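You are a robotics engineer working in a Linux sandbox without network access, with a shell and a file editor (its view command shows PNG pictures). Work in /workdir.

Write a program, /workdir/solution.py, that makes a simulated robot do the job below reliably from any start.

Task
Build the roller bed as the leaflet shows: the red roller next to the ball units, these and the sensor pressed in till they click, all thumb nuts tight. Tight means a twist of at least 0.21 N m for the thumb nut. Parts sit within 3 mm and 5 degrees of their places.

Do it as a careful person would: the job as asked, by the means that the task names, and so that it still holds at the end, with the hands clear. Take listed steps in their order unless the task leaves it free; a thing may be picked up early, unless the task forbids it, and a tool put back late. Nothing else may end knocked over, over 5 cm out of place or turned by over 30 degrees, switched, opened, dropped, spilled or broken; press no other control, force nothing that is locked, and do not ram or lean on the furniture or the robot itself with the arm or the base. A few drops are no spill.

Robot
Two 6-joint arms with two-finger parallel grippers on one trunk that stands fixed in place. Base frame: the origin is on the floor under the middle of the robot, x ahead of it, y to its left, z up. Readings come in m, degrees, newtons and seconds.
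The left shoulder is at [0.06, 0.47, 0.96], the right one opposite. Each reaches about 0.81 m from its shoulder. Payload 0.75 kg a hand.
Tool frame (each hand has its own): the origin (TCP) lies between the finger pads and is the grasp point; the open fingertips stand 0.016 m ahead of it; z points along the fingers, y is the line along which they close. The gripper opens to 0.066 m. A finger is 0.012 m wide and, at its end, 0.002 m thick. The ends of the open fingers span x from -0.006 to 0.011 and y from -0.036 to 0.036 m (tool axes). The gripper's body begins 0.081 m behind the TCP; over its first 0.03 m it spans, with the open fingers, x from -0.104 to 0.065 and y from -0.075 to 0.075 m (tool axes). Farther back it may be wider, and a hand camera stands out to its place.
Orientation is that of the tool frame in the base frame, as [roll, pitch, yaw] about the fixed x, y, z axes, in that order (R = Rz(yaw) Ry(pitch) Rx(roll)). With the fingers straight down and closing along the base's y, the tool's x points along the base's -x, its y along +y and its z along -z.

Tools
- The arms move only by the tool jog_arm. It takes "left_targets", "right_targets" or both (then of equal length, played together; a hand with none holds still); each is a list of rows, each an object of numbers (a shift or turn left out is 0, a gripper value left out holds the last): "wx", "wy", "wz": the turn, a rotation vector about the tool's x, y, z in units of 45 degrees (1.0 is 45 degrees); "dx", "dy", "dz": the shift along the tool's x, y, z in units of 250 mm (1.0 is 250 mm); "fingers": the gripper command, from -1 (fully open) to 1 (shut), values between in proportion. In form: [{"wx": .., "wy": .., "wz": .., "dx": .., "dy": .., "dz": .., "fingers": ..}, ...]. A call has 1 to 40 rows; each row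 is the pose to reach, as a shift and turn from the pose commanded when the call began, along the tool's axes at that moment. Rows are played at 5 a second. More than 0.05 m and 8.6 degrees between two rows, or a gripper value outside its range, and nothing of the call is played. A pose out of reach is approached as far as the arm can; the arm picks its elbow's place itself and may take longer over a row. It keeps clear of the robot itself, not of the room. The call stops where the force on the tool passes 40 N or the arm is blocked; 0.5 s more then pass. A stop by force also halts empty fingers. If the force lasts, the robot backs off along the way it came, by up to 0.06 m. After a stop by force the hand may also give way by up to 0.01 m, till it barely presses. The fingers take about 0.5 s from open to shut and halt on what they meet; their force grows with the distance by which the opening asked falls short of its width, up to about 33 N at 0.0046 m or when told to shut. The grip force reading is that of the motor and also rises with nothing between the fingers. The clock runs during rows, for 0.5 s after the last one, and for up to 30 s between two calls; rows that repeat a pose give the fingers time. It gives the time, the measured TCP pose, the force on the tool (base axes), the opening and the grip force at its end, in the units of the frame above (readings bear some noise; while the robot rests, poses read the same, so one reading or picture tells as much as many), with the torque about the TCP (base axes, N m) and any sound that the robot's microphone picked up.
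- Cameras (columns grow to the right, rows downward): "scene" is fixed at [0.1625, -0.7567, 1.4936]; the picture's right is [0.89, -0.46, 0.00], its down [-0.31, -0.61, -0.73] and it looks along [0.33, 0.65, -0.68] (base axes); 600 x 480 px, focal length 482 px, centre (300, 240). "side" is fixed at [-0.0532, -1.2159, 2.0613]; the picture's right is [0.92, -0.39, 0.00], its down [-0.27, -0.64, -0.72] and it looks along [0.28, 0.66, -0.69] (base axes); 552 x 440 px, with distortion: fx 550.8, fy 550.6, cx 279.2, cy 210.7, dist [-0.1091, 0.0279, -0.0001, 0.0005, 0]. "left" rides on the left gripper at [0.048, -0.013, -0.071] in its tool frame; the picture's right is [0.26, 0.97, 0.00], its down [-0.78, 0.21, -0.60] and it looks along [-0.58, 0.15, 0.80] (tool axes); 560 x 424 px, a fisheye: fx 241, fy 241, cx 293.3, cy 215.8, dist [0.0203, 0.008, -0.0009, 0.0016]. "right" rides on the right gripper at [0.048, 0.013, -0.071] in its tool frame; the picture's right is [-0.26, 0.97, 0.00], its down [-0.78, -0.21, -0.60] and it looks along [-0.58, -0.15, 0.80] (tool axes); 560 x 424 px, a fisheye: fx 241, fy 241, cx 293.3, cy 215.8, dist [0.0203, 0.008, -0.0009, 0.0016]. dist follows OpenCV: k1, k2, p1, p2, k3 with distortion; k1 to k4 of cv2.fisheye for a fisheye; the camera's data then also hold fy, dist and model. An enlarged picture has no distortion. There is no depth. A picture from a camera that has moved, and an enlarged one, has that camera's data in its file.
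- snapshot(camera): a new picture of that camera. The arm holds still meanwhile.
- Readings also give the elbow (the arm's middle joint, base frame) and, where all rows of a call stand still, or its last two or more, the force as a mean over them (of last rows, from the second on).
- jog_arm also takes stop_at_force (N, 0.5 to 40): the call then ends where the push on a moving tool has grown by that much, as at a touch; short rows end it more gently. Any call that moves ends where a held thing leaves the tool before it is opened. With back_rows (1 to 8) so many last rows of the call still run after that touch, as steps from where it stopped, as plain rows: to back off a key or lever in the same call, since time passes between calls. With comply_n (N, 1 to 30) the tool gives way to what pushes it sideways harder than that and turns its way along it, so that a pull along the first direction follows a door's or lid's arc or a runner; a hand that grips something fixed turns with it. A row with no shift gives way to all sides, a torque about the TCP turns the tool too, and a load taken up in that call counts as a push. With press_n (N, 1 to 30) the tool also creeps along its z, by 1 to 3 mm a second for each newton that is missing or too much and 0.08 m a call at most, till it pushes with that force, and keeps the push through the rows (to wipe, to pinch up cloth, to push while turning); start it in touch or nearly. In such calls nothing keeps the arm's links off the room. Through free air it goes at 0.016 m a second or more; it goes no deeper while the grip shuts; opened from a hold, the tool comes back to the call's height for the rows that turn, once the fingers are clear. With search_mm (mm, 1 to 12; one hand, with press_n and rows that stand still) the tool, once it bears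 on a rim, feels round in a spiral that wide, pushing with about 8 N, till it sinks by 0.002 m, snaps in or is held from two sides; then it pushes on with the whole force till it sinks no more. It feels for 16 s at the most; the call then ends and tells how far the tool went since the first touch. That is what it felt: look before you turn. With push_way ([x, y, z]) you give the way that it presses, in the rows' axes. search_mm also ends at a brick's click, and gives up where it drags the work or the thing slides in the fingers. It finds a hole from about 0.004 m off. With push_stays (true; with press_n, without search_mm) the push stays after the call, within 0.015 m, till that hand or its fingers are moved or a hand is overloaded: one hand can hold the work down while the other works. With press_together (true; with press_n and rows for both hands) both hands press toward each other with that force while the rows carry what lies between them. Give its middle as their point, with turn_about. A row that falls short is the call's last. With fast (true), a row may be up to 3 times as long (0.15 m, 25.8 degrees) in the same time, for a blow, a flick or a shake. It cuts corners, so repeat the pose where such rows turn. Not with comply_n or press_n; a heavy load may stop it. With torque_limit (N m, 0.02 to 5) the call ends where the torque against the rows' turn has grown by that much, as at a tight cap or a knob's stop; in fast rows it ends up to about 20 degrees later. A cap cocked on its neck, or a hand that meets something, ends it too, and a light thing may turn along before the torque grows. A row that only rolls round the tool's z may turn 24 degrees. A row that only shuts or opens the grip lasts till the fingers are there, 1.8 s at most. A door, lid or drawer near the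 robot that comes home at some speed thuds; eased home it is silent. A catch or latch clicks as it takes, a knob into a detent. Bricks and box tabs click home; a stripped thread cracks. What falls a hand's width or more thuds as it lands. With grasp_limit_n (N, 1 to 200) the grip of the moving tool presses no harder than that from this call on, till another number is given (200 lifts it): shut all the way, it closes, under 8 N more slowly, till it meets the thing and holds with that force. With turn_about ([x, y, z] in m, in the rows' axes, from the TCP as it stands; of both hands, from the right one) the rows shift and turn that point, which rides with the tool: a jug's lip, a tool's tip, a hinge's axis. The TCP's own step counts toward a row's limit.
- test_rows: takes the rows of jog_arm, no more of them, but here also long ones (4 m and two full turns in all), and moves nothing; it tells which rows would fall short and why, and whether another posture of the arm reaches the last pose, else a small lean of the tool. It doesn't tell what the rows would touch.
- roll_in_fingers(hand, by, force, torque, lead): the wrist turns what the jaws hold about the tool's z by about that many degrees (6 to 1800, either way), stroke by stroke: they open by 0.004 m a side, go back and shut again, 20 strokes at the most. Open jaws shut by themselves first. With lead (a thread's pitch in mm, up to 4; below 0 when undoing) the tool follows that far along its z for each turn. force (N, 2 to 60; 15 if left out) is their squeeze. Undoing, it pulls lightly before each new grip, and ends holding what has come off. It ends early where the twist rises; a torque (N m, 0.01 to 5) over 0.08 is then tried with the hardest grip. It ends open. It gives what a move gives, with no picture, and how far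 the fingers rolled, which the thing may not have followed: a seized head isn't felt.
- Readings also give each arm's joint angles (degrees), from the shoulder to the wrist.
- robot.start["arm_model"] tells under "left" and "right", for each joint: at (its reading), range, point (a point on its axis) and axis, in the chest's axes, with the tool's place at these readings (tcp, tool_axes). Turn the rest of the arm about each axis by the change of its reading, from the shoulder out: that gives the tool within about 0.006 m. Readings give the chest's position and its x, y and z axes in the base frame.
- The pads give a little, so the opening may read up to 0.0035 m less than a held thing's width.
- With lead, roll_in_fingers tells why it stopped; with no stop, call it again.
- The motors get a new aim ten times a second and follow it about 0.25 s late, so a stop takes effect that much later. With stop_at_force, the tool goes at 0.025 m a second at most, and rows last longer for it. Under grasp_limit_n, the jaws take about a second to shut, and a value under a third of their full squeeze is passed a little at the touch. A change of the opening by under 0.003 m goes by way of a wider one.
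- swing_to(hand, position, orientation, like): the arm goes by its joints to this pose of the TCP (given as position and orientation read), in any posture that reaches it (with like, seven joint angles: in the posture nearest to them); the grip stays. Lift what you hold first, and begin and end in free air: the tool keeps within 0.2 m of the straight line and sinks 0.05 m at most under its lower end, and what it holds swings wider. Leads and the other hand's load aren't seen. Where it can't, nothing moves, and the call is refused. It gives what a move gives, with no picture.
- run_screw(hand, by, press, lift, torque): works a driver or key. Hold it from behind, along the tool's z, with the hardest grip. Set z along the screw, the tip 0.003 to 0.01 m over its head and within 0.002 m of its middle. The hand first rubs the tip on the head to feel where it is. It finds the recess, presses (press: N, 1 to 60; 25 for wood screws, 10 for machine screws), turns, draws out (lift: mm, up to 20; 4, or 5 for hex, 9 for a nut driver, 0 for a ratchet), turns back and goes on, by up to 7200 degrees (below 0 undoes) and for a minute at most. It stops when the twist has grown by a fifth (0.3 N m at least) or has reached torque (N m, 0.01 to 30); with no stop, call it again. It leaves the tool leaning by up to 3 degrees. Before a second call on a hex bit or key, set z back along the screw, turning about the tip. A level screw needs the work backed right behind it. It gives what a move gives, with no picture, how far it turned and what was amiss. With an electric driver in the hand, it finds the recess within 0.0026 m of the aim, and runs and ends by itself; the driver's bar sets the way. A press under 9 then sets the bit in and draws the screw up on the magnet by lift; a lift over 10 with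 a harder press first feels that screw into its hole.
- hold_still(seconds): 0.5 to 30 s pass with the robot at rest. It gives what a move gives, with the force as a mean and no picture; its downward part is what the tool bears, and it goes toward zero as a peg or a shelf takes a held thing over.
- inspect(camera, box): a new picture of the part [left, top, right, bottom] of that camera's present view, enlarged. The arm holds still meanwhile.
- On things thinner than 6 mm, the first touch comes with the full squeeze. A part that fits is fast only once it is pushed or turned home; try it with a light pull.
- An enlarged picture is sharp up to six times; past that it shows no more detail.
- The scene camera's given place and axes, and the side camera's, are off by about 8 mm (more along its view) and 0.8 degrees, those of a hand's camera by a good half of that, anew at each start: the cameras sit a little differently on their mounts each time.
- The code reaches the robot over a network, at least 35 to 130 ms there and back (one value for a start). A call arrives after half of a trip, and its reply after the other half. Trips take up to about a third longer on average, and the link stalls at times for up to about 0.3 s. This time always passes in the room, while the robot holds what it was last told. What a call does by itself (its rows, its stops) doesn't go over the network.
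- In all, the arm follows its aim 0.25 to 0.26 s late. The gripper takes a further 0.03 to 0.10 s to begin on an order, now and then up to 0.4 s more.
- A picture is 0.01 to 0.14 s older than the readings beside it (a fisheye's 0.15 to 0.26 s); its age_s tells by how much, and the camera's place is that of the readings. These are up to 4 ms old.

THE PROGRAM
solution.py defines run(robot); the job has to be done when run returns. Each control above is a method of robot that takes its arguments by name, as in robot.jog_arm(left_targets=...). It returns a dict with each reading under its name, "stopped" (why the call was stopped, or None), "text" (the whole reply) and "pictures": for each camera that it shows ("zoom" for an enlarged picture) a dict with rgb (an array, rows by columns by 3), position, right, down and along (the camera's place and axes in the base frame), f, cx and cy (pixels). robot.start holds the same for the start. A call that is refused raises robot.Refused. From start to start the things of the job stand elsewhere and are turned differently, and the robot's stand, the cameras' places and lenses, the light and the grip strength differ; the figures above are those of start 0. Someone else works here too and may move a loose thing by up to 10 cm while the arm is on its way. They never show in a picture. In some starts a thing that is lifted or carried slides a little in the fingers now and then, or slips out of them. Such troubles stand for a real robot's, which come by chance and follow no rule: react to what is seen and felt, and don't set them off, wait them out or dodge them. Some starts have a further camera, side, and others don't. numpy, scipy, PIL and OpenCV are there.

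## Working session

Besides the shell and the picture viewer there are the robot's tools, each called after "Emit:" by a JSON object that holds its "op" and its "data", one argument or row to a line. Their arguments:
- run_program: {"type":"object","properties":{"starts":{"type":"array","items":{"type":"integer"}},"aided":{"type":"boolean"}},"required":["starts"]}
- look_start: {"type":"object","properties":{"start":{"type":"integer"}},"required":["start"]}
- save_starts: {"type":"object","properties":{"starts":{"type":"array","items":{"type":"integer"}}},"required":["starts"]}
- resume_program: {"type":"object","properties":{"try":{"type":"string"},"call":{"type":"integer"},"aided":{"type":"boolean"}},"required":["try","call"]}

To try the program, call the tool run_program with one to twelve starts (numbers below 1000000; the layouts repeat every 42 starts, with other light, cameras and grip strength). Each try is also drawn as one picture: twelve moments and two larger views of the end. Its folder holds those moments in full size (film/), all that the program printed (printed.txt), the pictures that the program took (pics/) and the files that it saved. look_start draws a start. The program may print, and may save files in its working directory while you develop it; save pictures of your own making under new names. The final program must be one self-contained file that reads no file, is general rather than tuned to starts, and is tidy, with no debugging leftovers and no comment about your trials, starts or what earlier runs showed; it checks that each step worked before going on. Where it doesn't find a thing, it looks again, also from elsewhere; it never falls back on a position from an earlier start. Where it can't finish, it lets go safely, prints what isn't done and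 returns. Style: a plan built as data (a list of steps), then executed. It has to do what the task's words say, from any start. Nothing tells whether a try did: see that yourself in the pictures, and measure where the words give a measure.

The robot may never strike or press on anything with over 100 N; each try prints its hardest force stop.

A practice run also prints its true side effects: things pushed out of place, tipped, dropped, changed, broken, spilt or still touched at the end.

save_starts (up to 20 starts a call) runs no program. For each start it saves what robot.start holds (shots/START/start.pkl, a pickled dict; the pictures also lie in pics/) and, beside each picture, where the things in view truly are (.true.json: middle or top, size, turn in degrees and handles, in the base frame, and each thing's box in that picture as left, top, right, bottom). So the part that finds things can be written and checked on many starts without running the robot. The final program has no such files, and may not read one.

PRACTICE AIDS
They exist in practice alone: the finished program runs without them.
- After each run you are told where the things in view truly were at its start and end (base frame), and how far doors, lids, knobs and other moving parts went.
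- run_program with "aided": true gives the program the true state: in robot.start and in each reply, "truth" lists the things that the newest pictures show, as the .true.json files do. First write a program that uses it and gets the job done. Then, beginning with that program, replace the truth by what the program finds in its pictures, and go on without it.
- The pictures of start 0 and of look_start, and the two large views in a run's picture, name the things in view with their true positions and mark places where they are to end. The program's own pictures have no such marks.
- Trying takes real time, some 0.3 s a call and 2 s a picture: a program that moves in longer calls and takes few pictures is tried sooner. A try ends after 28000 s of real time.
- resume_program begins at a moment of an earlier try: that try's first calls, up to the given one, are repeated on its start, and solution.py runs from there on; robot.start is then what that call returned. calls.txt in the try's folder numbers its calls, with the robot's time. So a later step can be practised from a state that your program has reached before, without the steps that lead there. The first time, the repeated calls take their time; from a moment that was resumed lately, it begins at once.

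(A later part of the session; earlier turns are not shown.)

```bash
cd /workdir && cat src/i_skills.py
```

```text
# ---------------------------------------------------------------- handling

RING = [(0, 0)] + [(r * np.cos(a), r * np.sin(a)) for r in (1.0, 2.0) for a in np.arange(7) * 2.69 + r]


def pushing(newtons):
    return np.array([0, 0, -newtons, 0, 0, 0.0])


def working_point(arm, thing):
    """The point of a thing, in its own axes, that this arm has to bring to its place."""
    return np.array([-arm.side * STUD_X * MM * (thing.kind is RAIL), 0, 0])


def jaws_level(in_hand):
    """The tool's pose in the axes of a round thing, spun so that the jaws close along the thing's y."""
    grip = inv(in_hand)
    return pose(turn=rot_z(np.pi / 2 - heading(grip[:, 1]))) @ grip


class Handler(Planner):
    """Picks things up, carries them, threads them in and lets them go."""

    def holds(self, arm):
        kind = self.held[arm][0].kind
        return -4.5 * MM < arm.opening - kind.width < (6.5 if kind is RAIL else 2.5) * MM

    def hold(self, arm, thing, T):
        thing.pose, self.held[arm] = T, (thing, inv(arm.tool) @ T)
        arm.tip, arm.load = apply(self.held[arm][1], working_point(arm, thing)), thing.kind.weight

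    def unhand(self, arm):
        if arm in self.held:
            thing, in_hand = self.held.pop(arm)
            thing.pose = arm.tool @ in_hand
        arm.tip, arm.load = PAD, 0.0

    def close_view(self, arm, thing, reach):
        at = apply(thing.pose, 0.9 * working_point(arm, thing) + thing.kind.middle)
        return arm.look(at, reach + (0.04 if thing.kind is RAIL else thing.kind.radius + 0.006))

    def close_look(self, arm, thing, reach, spread=None):
        """Fits a thing in an enlarged picture of what is near the hand."""
        view = self.close_view(arm, thing, reach)
        fit = self.refit(thing, view, reach, spread)
        dbg("close", arm.hand, thing.kind.name, "%.2f n %d" % (fit.score, fit.count), tw(thing.pose, fit.pose))
        keep(view, "close", items=[(NAMES[id(thing.kind)], fit.pose), ("FRAME", self.frame)])
        return fit

    def look_in_hand(self, arm, proof=0.12):
        """Notes how the thing now sits in the fingers. It is taken to have slid if that fits better by proof."""
        thing, in_hand = self.held[arm]
        kind, pads, jaws = thing.kind, apply(arm.tool, PAD), arm.tool[:3, 1]
        if not self.holds(arm):
            raise Trouble(f"the {kind.name} has left the fingers")
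        believed = thing.pose = arm.tool @ in_hand
        spread = firm = spread_of(2, 2, 5, 12) * ((1, 1, 1, 0.6, 0.1, 0.25) if kind is RAIL else 1)
        if kind in SMALL:
            firm = spread_of(2, 2, 1, 12 if kind is NUT and abs(believed[2, 2]) > 0.9 else 1)
        view = self.close_view(arm, thing, 0.008)
        fit = self.refit(thing, view, 3 * MM, firm)
        dbg("in hand", arm.hand, kind.name, "%.2f n %d" % (fit.score, fit.count), tw(believed, fit.pose))
        if fit.score < 0.85 - proof:
            turns = range(-60, 61, 10) if kind in SMALL else range(-15, 16, 5)
            poses = [shifted(turned_about(believed, pads, rot(jaws * a * DEG)), z * MM * UP)
                     for a in turns for z in (-10, -5, 0, 5)]
            slid = match(view, kind, poses, 0.012, spread, (), 6,
                         lambda fit: float(Thing(kind, fit.pose).distance([pads])[0] < 4 * MM))
            dbg("wider", "%.2f" % slid.score, tw(believed, slid.pose), "TAKEN" * bool(slid.score > fit.score + proof))
            if slid.score > fit.score + proof:
                fit = slid
        keep(view, "hand", items=[(NAMES[id(kind)], fit.pose), ("FRAME", self.frame)])
        if fit.score < 0.3:
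            raise Trouble(f"the {kind.name} is not to be made out in the fingers")
        self.hold(arm, thing, fit.pose)

    def grasp(self, thing, grips):
        """Shuts the fingers on a thing. grips: for each arm, the tool's pose and the opening."""
        kind, goals, seen = thing.kind, {}, {}
        for arm, (T, opening) in grips.items():
            self.travel(arm, backed(T, 0.035), opening, alone=len(grips) == 1)
        self.astray = thing
        for arm, (T, _) in grips.items():
            fit = self.close_look(arm, thing, 0.012)
            seen[arm] = squared(kind, fit.pose)
            core = apply(inv(thing.pose) @ T, PAD) * (1 if kind is RAIL else UP)
            shift = apply(seen[arm], core) - apply(thing.pose, core)
            if fit.score < (0.22 if kind is STEEL_ROLLER else 0.35) or norm(shift) > 0.012:
                raise self.missed(thing, "is not under the hand")
            turn = rot_between(thing.axis, Thing(kind, seen[arm]).axis)
            goals[arm] = shifted(turned_about(T, apply(T, PAD), turn), shift)
        for height, across, upward in ((0.018, 1.2 * MM, 4 * MM), (0, 0.9 * MM, 1.0 * MM)):
            stage = {arm: backed(T, height) for arm, T in goals.items()}
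            glide(stage, 0.03)
            settle(stage, across, upward, 4)
        dbg("at grip", *[arm.miss(T) / MM for arm, T in goals.items()])
        if any(norm(arm.miss(T)) > 5 * MM for arm, T in goals.items()):
            raise Trouble(f"the fingers do not get round the {kind.name}")
        set_fingers(grips, 0.0, 4)
        for arm, T in seen.items():
            jaws = arm.tool[:3, 1]
            self.hold(arm, thing, T if kind is RAIL else shifted(T, jaws * (jaws @ (arm.tool - T)[:3, 3])))
        dbg("shut", [arm.opening / MM for arm in grips])
        if not all(self.holds(arm) for arm in grips):
            raise self.missed(thing, "is not between the fingers")

    def pick(self, thing, grips):
        self.grasp(thing, grips)
        self.lift(grips, 0.012, 0.02)
        self.lift(grips, 0.028)
        for arm in grips:
            self.look_in_hand(arm)

    def lift(self, arms, height, speed=0.06):
        glide({arm: within_reach(arm, shifted(arm.tool, height * UP)) for arm in arms}, speed, rest=1)

    def let_go(self, openings):
        for arm in openings:
            self.unhand(arm)
        move({arm: [(arm.aim(arm.q), None)] + [(arm.aim(arm.q), opening)] * 4 for arm, opening in openings.items()})
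        glide({arm: within_reach(arm, backed(arm.tool, 0.035)) for arm in openings}, 0.03, rest=1)

    def aimed(self, arm, T, goal):
        """The tool pose near T that gives the held thing the goal's place and axis."""
        thing, in_hand = self.held[arm]
        axis = (T @ in_hand)[:3, 2]
        turn = rotvec(rot_between(axis, goal[:3, 2] * np.sign(axis @ goal[:3, 2])))
        T = nudged(T, np.r_[0, 0, 0, goal[:3, 0] * (turn @ goal[:3, 0]) if thing.kind is RAIL else turn])
        return shifted(T, apply(goal, working_point(arm, thing)) - apply(T, arm.tip))

    def thread_in(self, thing, tools, seat):
        """Lowers a held thing onto its seat. Where it catches, it is lifted, seen anew and tried a little aside."""
        def above(height, aside=0, arms=tools):
            return {arm: shifted(self.aimed(arm, tools[arm], self.frame @ seat.pose), height * UP + aside)
                    for arm in arms}

        def caught(height):
            return [arm for arm, T in above(height).items() if arm.miss(T)[2] < 0]

        for ledge in seat.ledges:
            passed = 5.5 * MM if thing.kind in ROLLERS else ledge - 3.2 * MM
            for k, (x, y) in enumerate(RING[:8] if thing.kind in PEGS else RING):
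                stuck = caught(passed)
                if not stuck:
                    break
                aside = self.frame[:3, :3] @ (x, y, 0) * MM * (1 if ledge == seat.ledges[0] else 0.6)
                if ledge == seat.ledges[0]:
                    glide(above(ledge + 4 * MM, 0, stuck), 0.04)
                    for arm in stuck:
                        self.sight_frame(arm)
                        self.look_in_hand(arm, 0.12 if k < 2 else 0.05)
                hover = above(ledge + 2.5 * MM, aside, stuck)
                glide(hover, 0.02)
                settle(hover, 0.45 * MM, 1.5 * MM, 13 if ledge == seat.ledges[0] else 2)
                dbg("hover", *[arm.miss(T) / MM for arm, T in hover.items()], true_of(self, thing))
                if any(norm(arm.miss(T)[:2]) > 5 * MM for arm, T in hover.items()):
                    raise Trouble(f"the {thing.kind.name} is held up")
                if k and thing.kind not in ROLLERS:
                    rub(above(ledge - 1.5 * MM, aside, stuck), pushing(3), k)
                    dbg("rubbed", *[arm.miss(T) / MM for arm, T in above(0).items()], *[arm.force for arm in tools])
                for push in (0, 3):
                    glide(above(max(passed - 5 * MM, 0), aside), 0.012, push=pushing(push))
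                    dbg("lowered" if not push else "pushed", *[arm.miss(T) / MM for arm, T in above(0).items()], *[arm.force for arm in tools])
                    if not caught(passed) or thing.kind in ROLLERS and caught(0.011):
                        break
            if caught(passed):
                raise Trouble(f"the {thing.kind.name} does not go in")
        glide(above(-0.5 * MM), 0.025, push=pushing(1))
        dbg("down", *[arm.miss(T) / MM for arm, T in above(0).items()], *[arm.force for arm in tools])

    def press(self, arm, T, forces):
        """Pushes harder and harder toward a pose till a click is heard."""
        for force in forces:
            if not arm.heard_click:
                play({arm: arm.along([arm.joints_for(T)], push=pushing(force), rest=3)[:-1]})
                dbg("press", force, arm.miss(T) / MM, arm.force)

    def place(self, arm, seat):
        """Takes the held round thing to a seat and leaves it there."""
        thing, in_hand = self.held[arm]
        goal = self.frame @ seat.pose
        nearly = shifted(goal, (3.5 if seat.ledges and thing.kind in ROLLERS else 1.5) * MM * UP)
        cost, T, opening = self.best_of(arm, spun(thing.kind, nearly, jaws_level(in_hand), True), thing)
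        if cost == np.inf:
            raise Trouble(f"the {thing.kind.name} sits badly in the fingers")
        self.travel(arm, within_reach(arm, shifted(T, (max(seat.ledges, default=0) + 0.02) * UP)))
        arm.heard_click = False
        if seat.ledges:
            self.thread_in(thing, {arm: T}, seat)
        else:
            self.look_in_hand(arm)
            glide({arm: self.aimed(arm, T, shifted(goal, -3 * MM * UP))}, 0.02)
            dbg("set down", arm.miss(self.aimed(arm, T, self.frame @ seat.pose)) / MM, arm.force)
        if seat.ledges and thing.kind in PEGS:
            self.press(arm, self.aimed(arm, T, self.frame @ seat.pose), (6, 11, 16, 21))
            if arm.heard_click:
                self.build_in(thing, seat)
            else:
                self.look_in_hand(arm, 0.05)
                if thing.pose[2, 2] < np.cos(8 * DEG) or norm((thing.pose - nearly)[:3, 3]) > 6 * MM:
                    raise Trouble(f"the {thing.kind.name} has missed its hole")
        self.let_go({arm: opening})

    def build_in(self, thing, seat):
        thing.pose, thing.built_in, seat.holder, self.astray = self.frame @ seat.pose, True, thing, None
        self.setbacks.clear()

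    def bring(self, thing, goals):
        """Takes a round thing to one of these seats, setting it down and gripping it anew where it has to."""
        for legs in range(6):
            arm, slant, T, opening, seat = self.next_leg(thing, goals, legs)
            with self.noting_setback(arm, slant, thing.pose):
                self.pick(thing, {arm: (T, opening)})
            with self.noting_setback(arm, slant, self.frame @ seat.pose):
                self.place(arm, seat)
            if seat in goals:
                return
            self.study(thing)
        raise Trouble(f"the {thing.kind.name} cannot be turned the right way")

    def put_down(self):
        """Lays down what is held, just as it is held: on a free part of the bench, a rail just beside the wall."""
        arms = list(self.held)
        arm, thing = arms[0], self.held[arms[0]][0]
        _, y, z = apply(inv(self.frame) @ arm.tool, arm.tip) / MM
        with contextlib.suppress(Trouble):
            if thing.kind is not RAIL:
                self.lift(arms, 0.02)
                self.travel(arm, self.over_free_spot(arm))
            elif z > STUD_TOP and 50 < abs(y) < 110:
                aside = self.frame[:3, 1] * (np.sign(y) * (35 if abs(y) < 85 else 120) - y) * MM
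                glide({arm: within_reach(arm, shifted(arm.tool, aside)) for arm in arms}, 0.03)
        goals = {}
        for arm in arms:
            skin = apply(arm.tool @ self.held[arm][1], thing.kind.skin)
            near = skin[np.linalg.norm(skin - arm.tool[:3, 3], axis=1) < 0.09]
            points = np.vstack([near, apply(arm.tool, hand_points(round(arm.opening / MM))[0])])
            drop = next(d for d in np.arange(0, 1, MM) if self.gaps(points - d * UP).min() < MM)
            goals[arm] = within_reach(arm, shifted(arm.tool, -drop * UP))
        glide(goals, 0.03)

    def free_hands(self):
        """After a mishap: lays down what is still held, opens the fingers and draws the hands up."""
        for arm in list(self.held):
            if not self.holds(arm):
                self.unhand(arm)
        if self.held:
            with contextlib.suppress(Trouble):
                self.put_down()
        low = [arm for arm in self.arms if arm in self.held or arm.tool[2, 3] < BENCH + 0.12]
        if low:
            self.let_go({arm: min(arm.opening + 0.009, FULL_OPENING) for arm in low})


# ---------------------------------------------------------------- building

AWKWARD_RAIL = 14                                             # from this cost on, an easier way is sought
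THREAD_PITCH = 1.0 * MM
SNUG_TORQUE, UTMOST_TORQUE = 0.15, 0.5                        # N m
PROOF_TORQUES = 0.33, 0.25, 0.22                              # the lesser ones serve where the grip slips sooner
SLOW_STROKE = 67.5                                            # degrees; the jaws pass a flat between two lobes


class Fitter(Handler):
    """The skills that the leaflet's steps call for."""

    def sits(self, thing, seat, slack=3 * MM):
        """Looks, from more sides if need be, whether a thing is on its seat."""
        kind = thing.kind
        for aside in (0, 45, -45):
            middle = apply(self.frame @ seat.pose, kind.middle)
            arm = self.arm_at_hand(middle)
            self.face(arm, middle, 0.17 + 1.1 * kind.radius, aside, 35, 0, 20)
            self.sight_frame(arm)
            view, goal = arm.look(middle, kind.radius + 0.02), self.frame @ seat.pose
            spread = spread_of(2, 2, 2, 20 if kind is NUT else 2)
            fit = match(view, kind, [goal, thing.pose], 1.5 * MM, spread, self.screens(thing))
            askew = np.arccos(min(1, abs(Thing(kind, fit.pose).axis @ Thing(kind, goal).axis)))
            dbg("seated?", kind.name, "%.2f" % fit.score, (inv(self.frame) @ fit.pose - seat.pose)[:3, 3] / MM, "%.1f" % (askew / DEG))
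            keep(view, "seated", items=[(NAMES[id(kind)], fit.pose)])
            in_place = norm((fit.pose - goal)[:3, 3]) < slack and askew < min(5 * DEG, 4 * MM / kind.radius)
            if in_place and fit.score > (0.7 if kind is RAIL else 0.4):
                return True
        return False

    def confirm(self, thing, seat):
        if not self.sits(thing, seat):
            raise Trouble(f"the {thing.kind.name} does not sit right")
        self.build_in(thing, seat)

    def begun(self, kind, seat):
        """The small part that stands on a seat without being fast yet, if there is one."""
        goal = self.frame @ seat.pose
        upright = [thing for thing in self.loose(kind) if thing.pose[2, 2] > 0.97]
        return next((thing for thing in upright if norm((thing.pose - goal)[:2, 3]) < 6 * MM), None)

    def on_bed(self, thing):
        own = apply(inv(self.frame) @ thing.pose, thing.kind.skin) / MM
        return bool(thing.kind.width) and np.any((np.abs(own[:, 0]) < 160) & (np.abs(own[:, 1]) < 78))

    def choose(self, kind, seat):
        """Picks the part for a seat, takes whatever else lies loose on the frame off it, and studies the part."""
        if not self.loose(kind):
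            self.survey(self.frame[:3, 3])
        if not self.loose(kind):
            raise Trouble(f"no {kind.name} is to be found")
        goal = (self.frame @ seat.pose)[:3, 3]
        thing = min(self.loose(kind), key=lambda t: t.tries - (99 if kind is RAIL else 3) * self.on_bed(t)
                    + (t.middle[0] if kind is RAIL else norm(t.middle - goal)))
        thing.tries += 1
        for other in self.loose():
            if other is not thing and other.kind is not RAIL and self.on_bed(other):
                self.study(other)
                if self.on_bed(other):
                    self.bring(other, self.stations(other))
        self.study(thing)
        return thing

    def fit_peg(self, kind, seat):
        peg = self.begun(kind, seat)
        if peg is None or peg.tries % 3 == 2 or not self.sits(peg, seat, 6 * MM):
            peg = self.choose(kind, seat)
            self.bring(peg, [seat])
            if not peg.built_in and not self.sits(peg, seat, 6 * MM):
                raise Trouble(f"the {kind.name} is not in its hole")
        if not peg.built_in:
            peg.tries += 1
            self.press_from_above(peg, seat)

    def press_from_above(self, peg, seat):
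        """Presses a peg home with the fingertips on its top."""
        self.astray, opening = peg, 6 * MM
        top, arm = apply(self.frame @ seat.pose, peg.kind.high * UP), self.right
        turns = [leaning(azimuth * DEG, lean * DEG) for azimuth in range(0, 360, 10) for lean in range(0, 31, 5)]
        poses = np.array([pinch(top - turn[:, 2] * 2.5 * MM, turn) for turn in turns])
        T = poses[np.argmin(self.effort(arm, poses) + [9 * (self.hand_room(P, opening) < -3 * MM) for P in poses])]
        self.travel(arm, shifted(T, 0.04 * UP), opening)
        glide({arm: shifted(T, 8 * MM * UP)}, 0.03)
        settle({arm: shifted(T, 8 * MM * UP)})
        arm.heard_click = False
        glide({arm: T}, 0.012)
        self.press(arm, T, (6, 12, 18, 24))
        if arm.heard_click:
            self.build_in(peg, seat)
        self.let_go({arm: opening})
        if not peg.built_in:
            raise Trouble(f"the {peg.kind.name} does not click")

    def fit_roller(self, kind, seat):
        roller = self.choose(kind, seat)
        self.bring(roller, [seat])
        self.confirm(roller, seat)

    def fit_rail(self, kind, seat):
        rail = self.choose(kind, seat)
        for _ in range(4):
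            cost, stop = self.next_stop(rail, seat)
            if cost < AWKWARD_RAIL and stop is seat:
                break
            if self.on_bed(rail) or not self.slide_clear(rail, self.frame @ stop.pose, cost):
                if stop is seat:
                    break
                self.carry_rail(rail, stop)
            self.study(rail)
        self.carry_rail(rail, seat)
        self.confirm(rail, seat)

    def next_stop(self, rail, seat):
        """The cost of a rail's next leg and where it ends: on the seat, or across the rollers for a new grip."""
        def leg(start, stop):
            return self.rail_grips(rail, [start, self.frame @ stop.pose])[0]

        start = self.lengthwise(rail)
        first, to_go = {seat: leg(start, seat)}, {seat: 0.0}
        if first[seat] >= AWKWARD_RAIL:
            for stop in (Seat((0, y, AXLE_HEIGHT + 16)) for y in (48, 20, -10, -40)):
                to_go[stop] = 4 + min(leg(self.frame @ stop.pose, then) + to_go[then] for then in to_go)
                first[stop] = leg(start, stop)
        stop = min(first, key=lambda stop: first[stop] + to_go[stop])
        dbg("stopovers", np.array(list(first.values())), np.array(list(to_go.values())), stop.pose[1, 3])
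        return first[stop], stop

    def lengthwise(self, rail):
        """The rail's pose, told so that its x runs along the frame's."""
        if rail.axis @ self.frame[:3, 0] < 0:
            rail.pose = rail.pose @ pose(turn=rot_z(np.pi))
        return rail.pose

    def carry_rail(self, rail, seat):
        """Takes a rail to a seat with both hands. One that is on its studs already is not lifted off them."""
        def tools(T):
            return {arm: T @ grip for arm, (grip, _) in grips.items()}

        start, goal = self.lengthwise(rail), self.frame @ seat.pose
        cost, grips = self.rail_grips(rail, [start, goal])
        if cost == np.inf:
            raise Trouble("there is no room to grip the rail")
        holes = [working_point(arm, rail) for arm in self.arms]
        hands = {arm: (start @ grip, opening) for arm, (grip, opening) in grips.items()}
        if np.abs(apply(start, holes) - apply(goal, holes))[:, :2].max() < 4 * MM:
            self.grasp(rail, hands)
        else:
            self.pick(rail, hands)
            height = max(self.on_frame(0, 0, STUD_TOP + 14)[2], rail.pose[2, 3])
            for T in (start, goal):
                glide(tools(pose(np.r_[T[:2, 3], height], rot_z(heading(T[:, 0])))), 0.07)
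        if seat.ledges:
            self.thread_in(rail, tools(goal), seat)
        else:
            glide({arm: shifted(self.aimed(arm, T, goal), -2 * MM * UP) for arm, T in tools(goal).items()}, 0.02)
        self.let_go({arm: opening + (4 + 15 * abs(grip[2, 1])) * MM for arm, (grip, opening) in grips.items()})

    def slide_clear(self, rail, seated, cost_now):
        """Slides a rail with one hand to where two can grip it better. Tells whether there was such a place."""
        along, across = (inv(self.frame) @ rail.pose)[:2, 3]
        places = []
        for y, x in itertools.product((0.135, 0.15, 0.18, 0.21), (0, along, -0.05, 0.05)):
            goal = self.frame @ pose((x, np.sign(across) * y, 0))
            way = twist_between(rail.pose, goal)
            swept = np.vstack([apply(nudged(rail.pose, way * k), RAIL.skin) for k in (0.4, 0.7, 1)])
            if self.gaps(swept + 5 * MM * UP, [rail]).min() > 2 * MM:
                poses = [goal @ pose((0, off * MM, 0)) for off in (-5, 5)] + [seated]
                cost = self.rail_grips(rail, poses)[0] * 2 / 3 + 8 * norm(way[:3])
                places += [(cost, goal)] * bool(cost < cost_now - 4)
        for _, goal in sorted(places, key=lambda place: place[0])[:4]:
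            grips = {arm: self.rail_grip(arm, rail, [rail.pose, goal], sliding=True) for arm in self.arms}
            arm, (cost, grip, opening) = min(grips.items(), key=lambda item: item[1][0])
            if cost < np.inf:
                dbg("slide", (inv(self.frame) @ rail.pose)[:2, 3] / MM, (inv(self.frame) @ goal)[:2, 3] / MM)
                self.grasp(rail, {arm: (rail.pose @ grip, opening)})
                glide({arm: goal @ grip}, 0.03)
                self.let_go({arm: opening})
                return True
        return False

    def fit_nut(self, kind, seat):
        nut = self.begun(kind, seat)
        if nut is None:
            nut = self.choose(kind, seat)
            self.bring(nut, [Seat(seat.pose[:3, 3] / MM + THREAD * UP, None, [STUD_TOP - NUT_SEAT - THREAD])])
        self.tighten(nut, seat)
        self.confirm(nut, seat)

    def tighten(self, nut, seat):
        """Runs a nut down its stud in long strokes, then in slow ones till the torque is there, and two more."""
        def tool(spin, sunk=0.0):
            return pose(nut.pose[:3, 3] - sunk * UP, rot_z(spin * DEG)) @ grip

        def spin_now():
            middle = (first + last) / 2
            return middle + wrap(heading((arm.tool @ inv(grip))[:, 0]) / DEG - middle, 360)

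        def arc(end, pace, pitch=0.0):
            spins = np.linspace(spin_now(), end, 2 + int(abs(end - spin_now()) / pace))
            return [arm.joints_for(tool(spin, (spins[0] - spin) / 360 * pitch)) for spin in spins[1:]]

        def look():
            fit = self.close_look(arm, nut, 3 * MM, spread_of(2, 3, 2, 20))
            if fit.score < 0.4 or norm((fit.pose - self.frame @ seat.pose)[:2, 3]) > 5 * MM:
                self.astray = nut
                raise Trouble("the nut is not on its stud")
            nut.pose = pose(fit.pose[:3, 3], rot_z(heading(fit.pose[:, 0])))

        def stroke(slow, limit):
            """Grips, turns and opens. Gives the turn, and whether the torque was reached and the fingers slipped."""
            start, before = min(last + SLOW_STROKE, first) if slow else first, heading(nut.pose[:, 0])
            move({arm: arm.along(arc(start, 15), opening, rest=2)}, fast=True)
            settle({arm: tool(start)}, 1.0 * MM, 1.5 * MM, 4 if slow else 2)
            set_fingers([arm], 0.0)
            high = (nut.pose - self.frame @ seat.pose)[2, 3] > 4.5 * MM
            path = arm.along(arc(last, 2.5 if slow else 8, THREAD_PITCH), 0.0, pushing(3 * high), rest=2)
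            reason = play({arm: path[:-1]}, torque_limit=limit) or ""
            turn, reached = start - spin_now(), "torque" in reason or "twist" in reason
            dbg("stroke %.0f of %.0f" % (turn, start - last), limit, reached, arm.miss(tool(spin_now())) / MM, arm.force, arm.torque, "%.1f" % (arm.opening / MM), arm.reply[arm.hand + "_grasp_force"])
            set_fingers([arm], opening)
            arm.anchor()
            look()
            lag = wrap((before - heading(nut.pose[:, 0])) / DEG - turn, 360 / LOBES)
            dbg("nut", "%.1f" % lag, (inv(self.frame) @ nut.pose - seat.pose)[:3, 3] / MM, true_of(self, nut))
            return turn, reached, bool(abs(lag) > 10)

        self.astray, opening = None, NUT.width + 12 * MM
        arm, grip, last, first = self.strokes(nut, self.frame @ seat.pose)
        nut.pose = pose(np.r_[(self.frame @ seat.pose)[:2, 3], nut.pose[2, 3]])
        self.travel(arm, backed(tool(last), 0.03), opening)
        look()
        glide({arm: tool(last)}, 0.03)
        look()
        turned, slow, stops, slips = 0.0, 0, 0, 0
        for _ in range(200):
            turn, reached, slipped = stroke(slow, PROOF_TORQUES[(slips > 2) + (slips > 10)] if slow else SNUG_TORQUE)
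            stops = stops + 1 if slow and reached else stops * slipped
            slips += bool(slow and slipped and not reached)
            slow, turned = 4 if reached or slipped else max(slow - 1, 0), turned + turn * (not slipped)
            if stops == 2 or turned > 360 * (THREAD + 5) or slips > 25:
                break
        if stops < 2:
            raise Trouble("the nut does not come tight")
        for _ in range(2):
            stroke(True, UTMOST_TORQUE)
        self.let_go({arm: opening})

    def recover(self, places):
        """After a mishap: frees the hands, seeks what went astray and makes sure of the rollers and rails."""
        self.free_hands()
        thing = self.astray
        if thing in self.loose():
            self.seek(thing)
        self.astray, covered = None, any(t.kind is RAIL and t.built_in for t in self.things)
        if thing and thing.kind not in SMALL:
            for kind, seat in places:
                if kind in ROLLERS and not covered or kind is RAIL and not seat.holder:
                    self.check_seat(kind, seat)

    def check_seat(self, kind, seat):
        """Notes whether a part has been knocked off its seat, or has fallen onto it."""
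        if seat.holder and not self.sits(seat.holder, seat):
            seat.holder.built_in, seat.holder = False, None
        elif not seat.holder:
            for thing in self.loose(kind):
                if norm((thing.pose - self.frame @ seat.pose)[:3, 3]) < 0.012 and self.sits(thing, seat):
                    self.build_in(thing, seat)
```

```bash
cd /workdir && cat src/h_plan.py src/j_main.py
```

```text
# ---------------------------------------------------------------- choosing grips

SPIN_STEP = 7.5
SPINS = np.array([pose(turn=rot_z(a * DEG)) for a in np.arange(0, 360, SPIN_STEP)])
END_OVER_END = pose(turn=rot_x(np.pi))
LEVEL_AXIS = rot_x(np.pi / 2)
RELAY_COST, SHORT_GRIP_COST, SETBACK_COST = 2.5, 1.5, 1.5
FINGER_BENEATH = 13 * MM     # how far a fingertip reaches under a rail that is held by its edges


class Seat:
    """A place for a thing (mm, in the frame's axes), and the heights above it at which the thing may catch."""

    def __init__(self, position, turn=None, ledges=()):
        self.pose, self.ledges = pose(np.multiply(position, MM), turn), [ledge * MM for ledge in ledges]
        self.holder = None


def hole(y):
    return Seat((HOLE_X, y, BLOCK_TOP - STEM), None, [STEM])


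def slot(x):
    return Seat((x, 0, AXLE_HEIGHT), LEVEL_AXIS, [22])


def grip_on(kind, slant, short=False):
    """The tool's pose in the axes of a round thing that it grips at a slant (degrees) to the thing's axis.

    A roller may be gripped short of its middle, for more reach."""
    turn = leaning(0, slant * DEG)
    if kind in ROLLERS:
        return pinch((2 * turn[:, 2] - 22 * np.sign(turn[2, 2]) * UP if short else 4 * turn[:, 2]) * MM, turn)
    low, high = kind.shape.cylinders[0][3:]
    c, s = np.cos(slant * DEG), np.sin(slant * DEG)
    corner = (3.5 + 3.5 * abs(c) + 4.9 * abs(s)) * MM
    return pinch(UP * (low + corner if c > 0.55 else high - corner - MM if c < -0.55 else (low + high) / 2), turn)


class RailGrip:
    """A way to hold one end of a rail (mm and degrees): the tool's pose in the rail's axes, and its drawbacks.

    For more reach the jaws are set skew, or canted so far that they take two opposite edges."""

    def __init__(self, side, x, lean, flip, skew=0, cant=0, shallow=0):
        self.by_edges = cant >= 30
        self.way = dict(x=x, l=lean, f=flip, s=skew, c=cant, h=shallow)  # dev
        self.width = (24.4 if self.by_edges else 20 / np.cos(skew * DEG) ** 1.5) * MM
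        self.cost = ((skew / 11) ** 2 + abs(x - 130) / 80 + shallow * (1 + skew / 8)
                     + (not flip) * max(lean - 30, 0) / 4
                     + (3 + ((cant - 35) / 8) ** 2 if self.by_edges else (cant / 10) ** 2))
        y, z = (1, 6) if self.by_edges else (0, 8.5 + 2.5 * min(lean / 35, 1) + shallow)
        turn = rot_x(cant * DEG) @ leaning((side * (skew - 90) + 90) * DEG, lean * DEG) @ rot_z(flip * DEG)
        self.pose = pinch(np.array([-side * x, y, z]) * MM, turn)


@functools.lru_cache(maxsize=None)
def grips_on_rail(side, sliding):
    """All ways to hold that end of a rail which keep the hand off the other one."""
    cants = (0, -12, 12, -20, 20) if sliding else (0,)
    ways = [dict(x=x, cant=cant) for x in (155, 140, 125, 105) for cant in cants]
    ways += [dict(x=155, skew=skew) for skew in (8, 15, 20, 25)]
    ways += [dict(way, shallow=2.6) for way in ways]
    ways += [dict(x=x, cant=cant) for x in (156, 150) for cant in (30, 35, 40, 43)]
    grips = [RailGrip(side, lean=lean, flip=flip, **way)
             for way in ways for lean in range(0, 56, 5) for flip in (0, 180)]
    return [grip for grip in grips if (side * apply(grip.pose, hand_points(30)[0])[:, 0]).max() < -0.02]


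def backed(T, distance):
    """The tool's pose drawn upward, as straight as the jaws allow."""
    return shifted(T, distance * unit(UP - T[:3, 1] * T[2, 1]))


def spun(kind, T, grip, either_end):
    """The tool poses that hold a round thing so, all round its axis."""
    if abs(T[2, 2]) < 0.99:
        T = pose(T[:3, 3], axes_from(T[:3, 2], np.cross(UP, T[:3, 2])))
    ends = [np.eye(4), END_OVER_END] if either_end and kind in ROLLERS else [np.eye(4)]
    return np.concatenate([T @ end @ SPINS @ grip for end in ends])


class Planner(Lookout):
    """Works out how a thing is to be gripped, and where it has to be set down on its way."""

    def __init__(self, robot):
        super().__init__(robot)
        self.setbacks = []

    @contextlib.contextmanager
    def noting_setback(self, arm, slant, T):
        try:
            yield
        except Trouble:
            self.setbacks.append((arm, slant, T[:3, 3]))
            raise

    def reluctance(self, arm, slant, T):
        """The cost of a grip like those that have gone wrong more than once near this pose."""
        slants = [s for a, s, place in self.setbacks if a is arm and norm(place - T[:3, 3]) < 0.15]
        return SETBACK_COST * max(sum(1 + (abs(s - slant) <= 15) for s in slants) - 3, 0)

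    def crowding(self, T, thing, width=None):
        """How cramped the open hand is round a thing (infinite if there is no room), and the opening to use."""
        for gap, least, extra in ((5.5, 1.0, 0), (3.5, 1.0, 1.0), (2.0, -0.5, LAST_RESORT)):
            opening = (width or thing.kind.width) + 2 * gap * MM
            points, berth = hand_points(round(opening / MM))
            gaps = self.gaps(np.vstack([apply(T, points), apply(backed(T, 0.02), points)]), [thing]) - np.tile(berth, 2)
            if gaps.min() > least * MM:
                return extra + np.log1p(0.25 * np.exp(-gaps / (3 * MM)).sum()), opening
            if gaps.min() < -4 * MM:
                break
        return np.inf, None

    def effort(self, arm, poses, level_jaws=True):
        """The cost of many tool poses, obstacles aside."""
        raised = poses.copy()
        raised[:, 2, 3] += 0.04
        lean = np.arccos(-0.999999 * poses[:, 2, 2]) / DEG
        roll = np.abs(np.arcsin(0.999999 * poses[:, 2, 1])) / DEG * level_jaws
        cost = arm.strain(poses) + 0.2 * arm.strain(raised) + (lean / 55) ** 2 + (roll / 28) ** 2
        return np.where((lean < 64) & (roll < 39), cost + LAST_RESORT * ((lean > 56) | (roll > 32)), np.inf)

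    def best_of(self, arm, poses, thing):
        """Cost, pose and opening of the best among many tool poses at a thing."""
        best, efforts = (np.inf, None, None), self.effort(arm, poses)
        for k in np.argsort(efforts):
            if efforts[k] + 0.2 >= best[0]:
                break
            cost, opening = self.crowding(poses[k], thing)
            if efforts[k] + cost < best[0]:
                best = efforts[k] + cost, poses[k], opening
        return best

    def grips(self, thing, T, either_end=True):
        """For each arm and grip that will do, the best way to have the hand round the thing at this pose."""
        kind, table = thing.kind, {}
        for arm, slant, short in itertools.product(self.arms, range(-175, 181, 5), (False, True)):
            if (25 * short <= abs(abs(slant) - 90) <= 45) if kind in ROLLERS else not short:
                cost, tool, opening = self.best_of(arm, spun(kind, T, grip_on(kind, slant, short), either_end), thing)
                cost += SHORT_GRIP_COST * short + self.reluctance(arm, slant, T)
                if cost < np.inf:
                    table[arm, slant, short] = cost, tool, opening
        return table

    def free_places(self, thing, turns, handy):
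        """For each way to turn a thing, its pose on a spot of the bench that is near a handy place and has room."""
        kind, step, places = thing.kind, 5 * MM, []
        steps = grid(0.28, 0.6, step).reshape(113, -1, 3)
        spots = np.r_[self.frame[:2, 3], BENCH] + steps
        room = np.min([t.distance(spots.reshape(-1, 3) + 0.008 * UP, 0.04) for t in self.standing([thing])], axis=0)
        on_bench = (np.abs(steps[..., 0] + 0.025) < 0.16) & (np.abs(steps[..., 1]) < 0.52)
        for turn in turns:
            outline = np.round((kind.skin - kind.middle) @ turn[1::-1].T / step).astype(np.int32)
            footprint = cv2.fillConvexPoly(np.zeros((41, 41), np.uint8), cv2.convexHull(outline + 20), 1)
            least = cv2.erode(room.reshape(on_bench.shape), footprint) * on_bench
            best = np.argmin(np.linalg.norm(spots[..., :2] - handy, axis=-1) - 8 * least + 9 * (least < 0.012))
            places.append(laid(kind, turn, spots.reshape(-1, 3)[best]))
        return places

    def stations(self, thing):
        """Seats on free parts of the bench where a thing can be set down and gripped anew."""
        turns = [rot_z(a * DEG) @ LEVEL_AXIS for a in range(0, 180 if thing.kind in ROLLERS else 360, 45)]
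        places = [inv(self.frame) @ T for handy in ((0.25, 0), (0.42, 0.36 * np.sign(thing.middle[1])))
                  for T in self.free_places(thing, turns + [np.eye(3)] * (thing.kind in SMALL), handy)]
        return [Seat(T[:3, 3] / MM, T[:3, :3]) for T in places]

    def room_on(self, seat, thing):
        return self.gaps(apply(self.frame @ seat.pose, thing.kind.skin) + 8 * MM * UP, [thing]).min() > 4 * MM

    def bridges(self, roller):
        """Seats across the two rails that lie before the frame, where one hand can leave a roller for the other."""
        seats, y = [], -165
        for x in range(-160, 161, 40):
            seat = Seat((x, y, RAIL_HEIGHT + 16), LEVEL_AXIS)
            halves = [np.array([self.on_frame(x + aside, y + end * d, RAIL_HEIGHT) for d in range(12, 56, 4)])
                      for end in (-1, 1) for aside in (-30, 30)]
            if self.room_on(seat, roller) and all(self.gaps(half, [roller]).min() < 2 * MM for half in halves):
                seats.append(seat)
        return seats

    def berths(self, roller):
        """Seats on the floor of the frame, which serve for the same where the rails do not."""
        seats = [Seat((x, -10, FLOOR + 16), rot_y(np.pi / 2)) for x in range(-120, 31, 30)]
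        return [seat for seat in seats if self.room_on(seat, roller)]

    def over_free_spot(self, arm):
        """A tool pose, leaning as now, that has the held thing a little above a free part of the bench."""
        thing, in_hand = self.held[arm]
        turns = (SPINS @ arm.tool @ in_hand)[:, :3, :3]
        for handy in ((0.42, 0.25), (0.42, 0.45), (0.55, 0.4), (0.35, 0.1)):
            poses = np.array(self.free_places(thing, turns, np.multiply(handy, (1, arm.side))))
            cost, T, _ = self.best_of(arm, pose(6 * MM * UP) @ poses @ inv(in_hand), thing)
            if cost < LAST_RESORT:
                return shifted(T, 0.015 * UP)
        raise Trouble(f"there is no room to lay the {thing.kind.name} down")

    def next_leg(self, thing, goals, legs_so_far):
        """Arm, slant, tool pose and opening for picking a thing up, and the seat to take it to next."""
        def leg(before, after):
            return min(((before[key][0] + after[key][0], key) for key in before if key in after),
                       key=lambda item: item[0], default=(np.inf, None))

        here = self.grips(thing, thing.pose, False)
        tables = {goal: self.grips(thing, self.frame @ goal.pose) for goal in goals}
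        to_go, relay = dict.fromkeys(goals, 0.0), RELAY_COST * (1 + legs_so_far)
        if here and min(leg(here, table)[0] for table in tables.values()) > relay + 1.5:
            berths = self.berths(thing) if thing.kind in ROLLERS else []
            stops = self.stations(thing) + (self.bridges(thing) if thing.kind in ROLLERS else []) + berths
            stops = [seat for seat in stops if not self.may_hide_a_part(apply(self.frame, seat.pose[:3, 3]))]
            for seat in stops:
                tables[seat], to_go[seat] = self.grips(thing, self.frame @ seat.pose), np.inf
            for seat in 3 * stops:
                onward = min(leg(tables[seat], tables[other])[0] + to_go[other] for other in tables)
                to_go[seat] = relay * (1 + (seat in berths)) + onward
        seat = min(tables, key=lambda seat: leg(here, tables[seat])[0] + to_go[seat])
        cost, key = leg(here, tables[seat])
        if cost + to_go[seat] == np.inf:
            dbg("no leg", len(here), [len(t) for t in tables.values()], thing.pose)
            raise Trouble(f"there is no room to grip the {thing.kind.name}")
        dbg("leg", thing.kind.name, key[0].hand, key[1], "short" * key[2], "cost %.1f+%.1f" % (here[key][0], tables[seat][key][0]), "then %.1f" % to_go[seat], seat.pose[:3, 3] / MM, seat.pose[:3, 2])
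        return *key[:2], *here[key][1:], seat

    def rail_grip(self, arm, rail, poses, sliding=False):
        """Cost, tool pose in the rail's axes and opening of a grip that serves one arm at all these poses."""
        grips, best = grips_on_rail(arm.side, sliding), (np.inf, None, None)
        own, by_edges = np.array([grip.pose for grip in grips]), np.array([grip.by_edges for grip in grips])
        tools = np.array([T @ own for T in poses])
        tools[-1, :, 2, 3] += FINGER_BENEATH * by_edges
        efforts = [grip.cost for grip in grips] + sum(self.effort(arm, stage, ~by_edges) for stage in tools)
        for share in (0.25, 0.5, 0.75):
            on_the_way = nudged(poses[0], share * twist_between(poses[0], poses[-1]))
            efforts[arm.strain(on_the_way @ own) == np.inf] = np.inf
        for k in np.argsort(efforts):
            if efforts[k] >= best[0]:
                break
            costs, openings = zip(*(self.crowding(T, rail, grips[k].width) for T in tools[:, k]))
            if efforts[k] + sum(costs) < best[0]:
                best = efforts[k] + sum(costs), own[k], min(openings)
                way = grips[k].way  # dev
        if poses[0] is rail.pose: dbg("rail grip", arm.hand, best[0] < np.inf and way, "%.1f" % best[0])
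        return best

    def rail_grips(self, rail, poses):
        """The cost of carrying a rail through these poses with both hands, and each hand's grip and opening."""
        costs, grips, openings = zip(*(self.rail_grip(arm, rail, poses) for arm in self.arms))
        return sum(costs), dict(zip(self.arms, zip(grips, openings)))

    def strokes(self, nut, seated):
        """Arm, grip and range of spin (degrees) in which a nut on its stud is best turned."""
        best, T = (np.inf,), pose(seated[:3, 3])
        for arm in self.arms:
            for slant in (*range(-10, 51, 5), 52, 54):
                poses = T @ SPINS @ grip_on(NUT, slant)
                costs = [effort + self.crowding(P, nut)[0] if effort < np.inf else effort
                         for P, effort in zip(poses, self.effort(arm, poses))]
                for first in range(len(SPINS)):
                    for steps in (3, 9, 15, 21, 27):
                        cost = max((costs + costs)[first:first + steps + 1]) + 25 / steps
                        if cost < best[0]:
                            best = cost, arm, grip_on(NUT, slant), SPIN_STEP * first, SPIN_STEP * (first + steps)
        if best[0] == np.inf:
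            raise Trouble("there is no room to turn the nut")
        dbg("strokes", best[1].hand, "%.1f slant %.0f" % (best[0], np.arcsin(best[2][0, 2]) / DEG), best[3:])
        return best[1:]


# ---------------------------------------------------------------- the plan

ATTEMPTS = 10


class Step:
    """What is to be done, by which skill, with which kind of part, and where."""

    def __init__(self, name, skill, kind=None, seat=None):
        self.name, self.skill, self.kind, self.seat = name, skill, kind, seat
        self.attempts, self.ran = 0, False

    @property
    def done(self):
        return self.seat.holder is not None if self.seat else self.ran

    def carry_out(self, fitter):
        self.attempts += 1
        self.skill(fitter, *((self.kind, self.seat) if self.seat else ()))
        self.ran = True


def make_plan():
    sides, ends = (("far", 1), ("near", -1)), (("left", -1), ("right", 1))
    return [
        Step("find the frame", Fitter.calibrate),
        Step("find the leaflet", Fitter.find_leaflet),
        Step("find the parts", Fitter.find_parts),
        Step("press in the sensor", Fitter.fit_peg, SENSOR, hole(0)),
        *(Step(f"press in the {name} ball unit", Fitter.fit_peg, BALL_UNIT, hole(side * HOLE_Y))
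          for name, side in sides),
        Step("lay in the red roller", Fitter.fit_roller, RED_ROLLER, slot(SLOTS[0])),
        *(Step(f"lay in steel roller {k}", Fitter.fit_roller, STEEL_ROLLER, slot(x))
          for k, x in enumerate(SLOTS[1:], 1)),
        *(Step(f"put on the {name} guide rail", Fitter.fit_rail, RAIL,
               Seat((0, side * STUD_Y, WALL_TOP), None, [STUD_TOP - WALL_TOP, RAIL_HEIGHT])) for name, side in sides),
        *(Step(f"tighten the {name} {which} thumb nut", Fitter.fit_nut, NUT,
               Seat((end * STUD_X, side * STUD_Y, NUT_SEAT))) for name, side in sides for which, end in ends),
    ]


def run(robot):
    robot = Spy(robot)
    fitter, plan = Fitter(robot), make_plan()
    mishaps = (Trouble, robot.Refused, ArithmeticError, LookupError, ValueError, cv2.error)
    while step := next((step for step in plan if not step.done), None):
        if step.attempts == ATTEMPTS:
            break
        try:
            dbg("STEP", step.name)
            robot.fitter = fitter
            step.carry_out(fitter)
        except mishaps as mishap:
            print(f"{step.name}: {mishap}")
            dbg("TROUBLE", mishap, *([__import__("traceback").format_exc()] * (not isinstance(mishap, Trouble))))
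            with contextlib.suppress(*mishaps):
                fitter.recover([(step.kind, step.seat) for step in plan if step.seat])
    for withdraw in (fitter.free_hands, lambda: fitter.park(fitter.left), lambda: fitter.park(fitter.right)):
        with contextlib.suppress(*mishaps):
            withdraw()
    undone = [step.name for step in plan if not step.done]
    print("Not done: " + "; ".join(undone) if undone else "The roller bed is built.")
```

```bash
cd /workdir && cat runs/036_start153/printed.txt; echo ------; cat runs/036_start77/printed.txt; cat cl.py pm.py
```

```text
put on the far guide rail: there is no room to grip the rail
put on the far guide rail: there is no room to grip the rail
put on the far guide rail: there is no room to grip the rail
put on the far guide rail: there is no room to grip the rail
put on the far guide rail: there is no room to grip the rail
put on the far guide rail: stopped in row 4 (right hand): the held thing left the tool; the commanded pose is now the measured one
put on the far guide rail: stopped in row 4 (right hand): the force on the tool passed its limit at 42 N (the readings are from after the stop); the commanded pose is now the measured one
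put on the far guide rail: stopped in row 1 (right hand): the held thing left the tool; the commanded pose is now the measured one
put on the far guide rail: the guide rail has been moved
put on the far guide rail: there is no room to grip the rail
Not done: put on the far guide rail; put on the near guide rail; tighten the far left thumb nut; tighten the far right thumb nut; tighten the near left thumb nut; tighten the near right thumb nut
------
put on the far guide rail: the fingers do not get round the guide rail
put on the near guide rail: the guide rail is held up
put on the near guide rail: the fingers do not get round the guide rail
put on the near guide rail: the fingers do not get round the guide rail
put on the near guide rail: the left arm did not get to where it was sent
put on the near guide rail: the fingers do not get round the guide rail
put on the near guide rail: the fingers do not get round the guide rail
put on the near guide rail: the fingers do not get round the guide rail
put on the near guide rail: the fingers do not get round the guide rail
put on the near guide rail: the fingers do not get round the guide rail
tighten the far left thumb nut: the right arm did not get to where it was sent
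The roller bed is built.
"""cl.py run t0 t1: calls with picture numbers and camera places"""
import sys,glob,json,os
run,t0,t1=sys.argv[1],float(sys.argv[2]),float(sys.argv[3])
pics=sorted((f for f in glob.glob(f'runs/{run}/pics/*.json') if '/000_' not in f),key=lambda f:int(os.path.basename(f).split('_')[0]));o=[];n=0
for l in open(f'runs/{run}/calls.txt'):
    k,t,_,name=l.split()[:4];f=pics.pop(0) if name in('snapshot','inspect') else None
    if t0<float(t)<t1:
        if f: o.append((f'{n}j ' if n else '')+f'[{k}@{float(t):.0f} {os.path.basename(f)[:-8]} '+','.join('%d'%(100*v) for v in json.load(open(f))['position'])+']');n=0
        elif name=='jog_arm': n+=1
        else: o.append(f'{n}j SW');n=0
print(' '.join(o))
"""pm.py out cols size run n,n,n : a clean run's pictures"""
import sys,glob,cv2,numpy as np
out,cols,size,run=sys.argv[1],int(sys.argv[2]),int(sys.argv[3]),sys.argv[4];ims=[]
for n in sys.argv[5].split(','):
    f=glob.glob(f'runs/{run}/pics/{int(n):03d}_*.png')[0];im=cv2.imread(f);k=size/max(im.shape[:2]);im=cv2.resize(im,None,fx=k,fy=k,interpolation=cv2.INTER_AREA)
    c=np.zeros((size,size,3),np.uint8);c[:im.shape[0],:im.shape[1]]=im[:size,:size];cv2.putText(c,f.split('/')[-1][:-4],(3,14),0,0.5,(0,255,255));ims.append(c)
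while len(ims)%cols: ims.append(0*ims[0])
cv2.imwrite(out,np.vstack([np.hstack(ims[i:i+cols]) for i in range(0,len(ims),cols)]))
```

```bash
cd /workdir && ls runs/036_start77 && sed -n 1,5p runs/036_start77/calls.txt && awk '$2>1200 && $2<1260' runs/036_start77/calls.txt | head -50; cat exp/x0.py; cat exp/x1.py; cat exp/x5.py; cat build.sh
```

```text
calls.txt
film
film.png
pics
printed.txt
solution.py
1 2.1 s swing_to
2 4.2 s swing_to
3 5.5 s jog_arm
4 5.6 s snapshot
5 5.8 s snapshot
643 1200.9 s jog_arm
644 1202.3 s jog_arm
645 1203.7 s jog_arm
646 1205.2 s jog_arm
647 1207.0 s jog_arm
648 1215.1 s jog_arm
649 1217.6 s jog_arm
650 1219.9 s jog_arm
651 1221.3 s jog_arm
652 1221.5 s snapshot
653 1221.7 s inspect
654 1221.9 s snapshot
655 1222.1 s inspect
656 1223.7 s jog_arm
657 1225.1 s jog_arm
658 1226.5 s jog_arm
659 1228.0 s jog_arm
660 1229.7 s jog_arm
661 1231.1 s jog_arm
662 1232.5 s jog_arm
663 1234.0 s jog_arm
664 1235.7 s jog_arm
665 1237.1 s jog_arm
666 1238.5 s jog_arm
667 1240.0 s jog_arm
668 1241.4 s jog_arm
669 1242.9 s jog_arm
670 1244.5 s jog_arm
671 1252.7 s jog_arm
672 1254.9 s jog_arm
673 1257.3 s jog_arm
674 1258.8 s jog_arm
675 1259.0 s snapshot
676 1259.2 s inspect
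677 1259.4 s snapshot
678 1259.7 s inspect
KINDS={'steel roller':STEEL_ROLLER,'brake roller':RED_ROLLER,'guide rail':RAIL,'ball unit':BALL_UNIT,'pallet sensor':SENSOR,'thumb nut':NUT,'roller rest':REST,'nut board':BOARD}
NAMES={id(globals()[k]):k for k in 'FRAME BOARD REST LEAFLET SENSOR BALL_UNIT NUT RED_ROLLER STEEL_ROLLER RAIL'.split()}
def from_truth(ts):
    out=[]
    for t in ts:
        k=KINDS.get(t['name'])
        if k is None: continue
        R=rot_z(t['yaw']*DEG)
        if 'roller' in t['name'] and k is not REST: R=R@rot_x(np.pi/2)
        out.append(Thing(k,pose(np.array(t['centre'])-R@k.middle,R)))
    return out
def tw(A,B): return twist_between(A,B)*np.repeat([1000,1/DEG],3)
START=int(os.getcwd().split('start')[-1]) if 'start' in os.getcwd() else -1
def true_of(f,thing):
    for a,(t,h) in f.held.items(): t.pose=a.tool@h
    c=[t for t in f.robot.truth if KINDS.get(t['name']) is thing.kind and norm(t['centre']-thing.middle)<0.03]
    return ['%s y%.0f t%s'%(np.round(apply(inv(f.frame),t['centre'])*1000),t['yaw'],t.get('tilt')) for t in c]
_confirm=Fitter.confirm
Fitter.tighten=lambda s,nut,seat:None
Fitter.confirm=lambda s,t,seat: s.build_in(t,seat) if t.kind is NUT else _confirm(s,t,seat)

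Planner.bridges=lambda c,t:[]
_plan=make_plan
make_plan=lambda:[s for s in _plan() if s.seat is None or s.kind is RED_ROLLER]
#!/bin/sh
cd /workdir; cat src/*.py dev.py "$@" > solution.py; python3 -m py_compile solution.py
```

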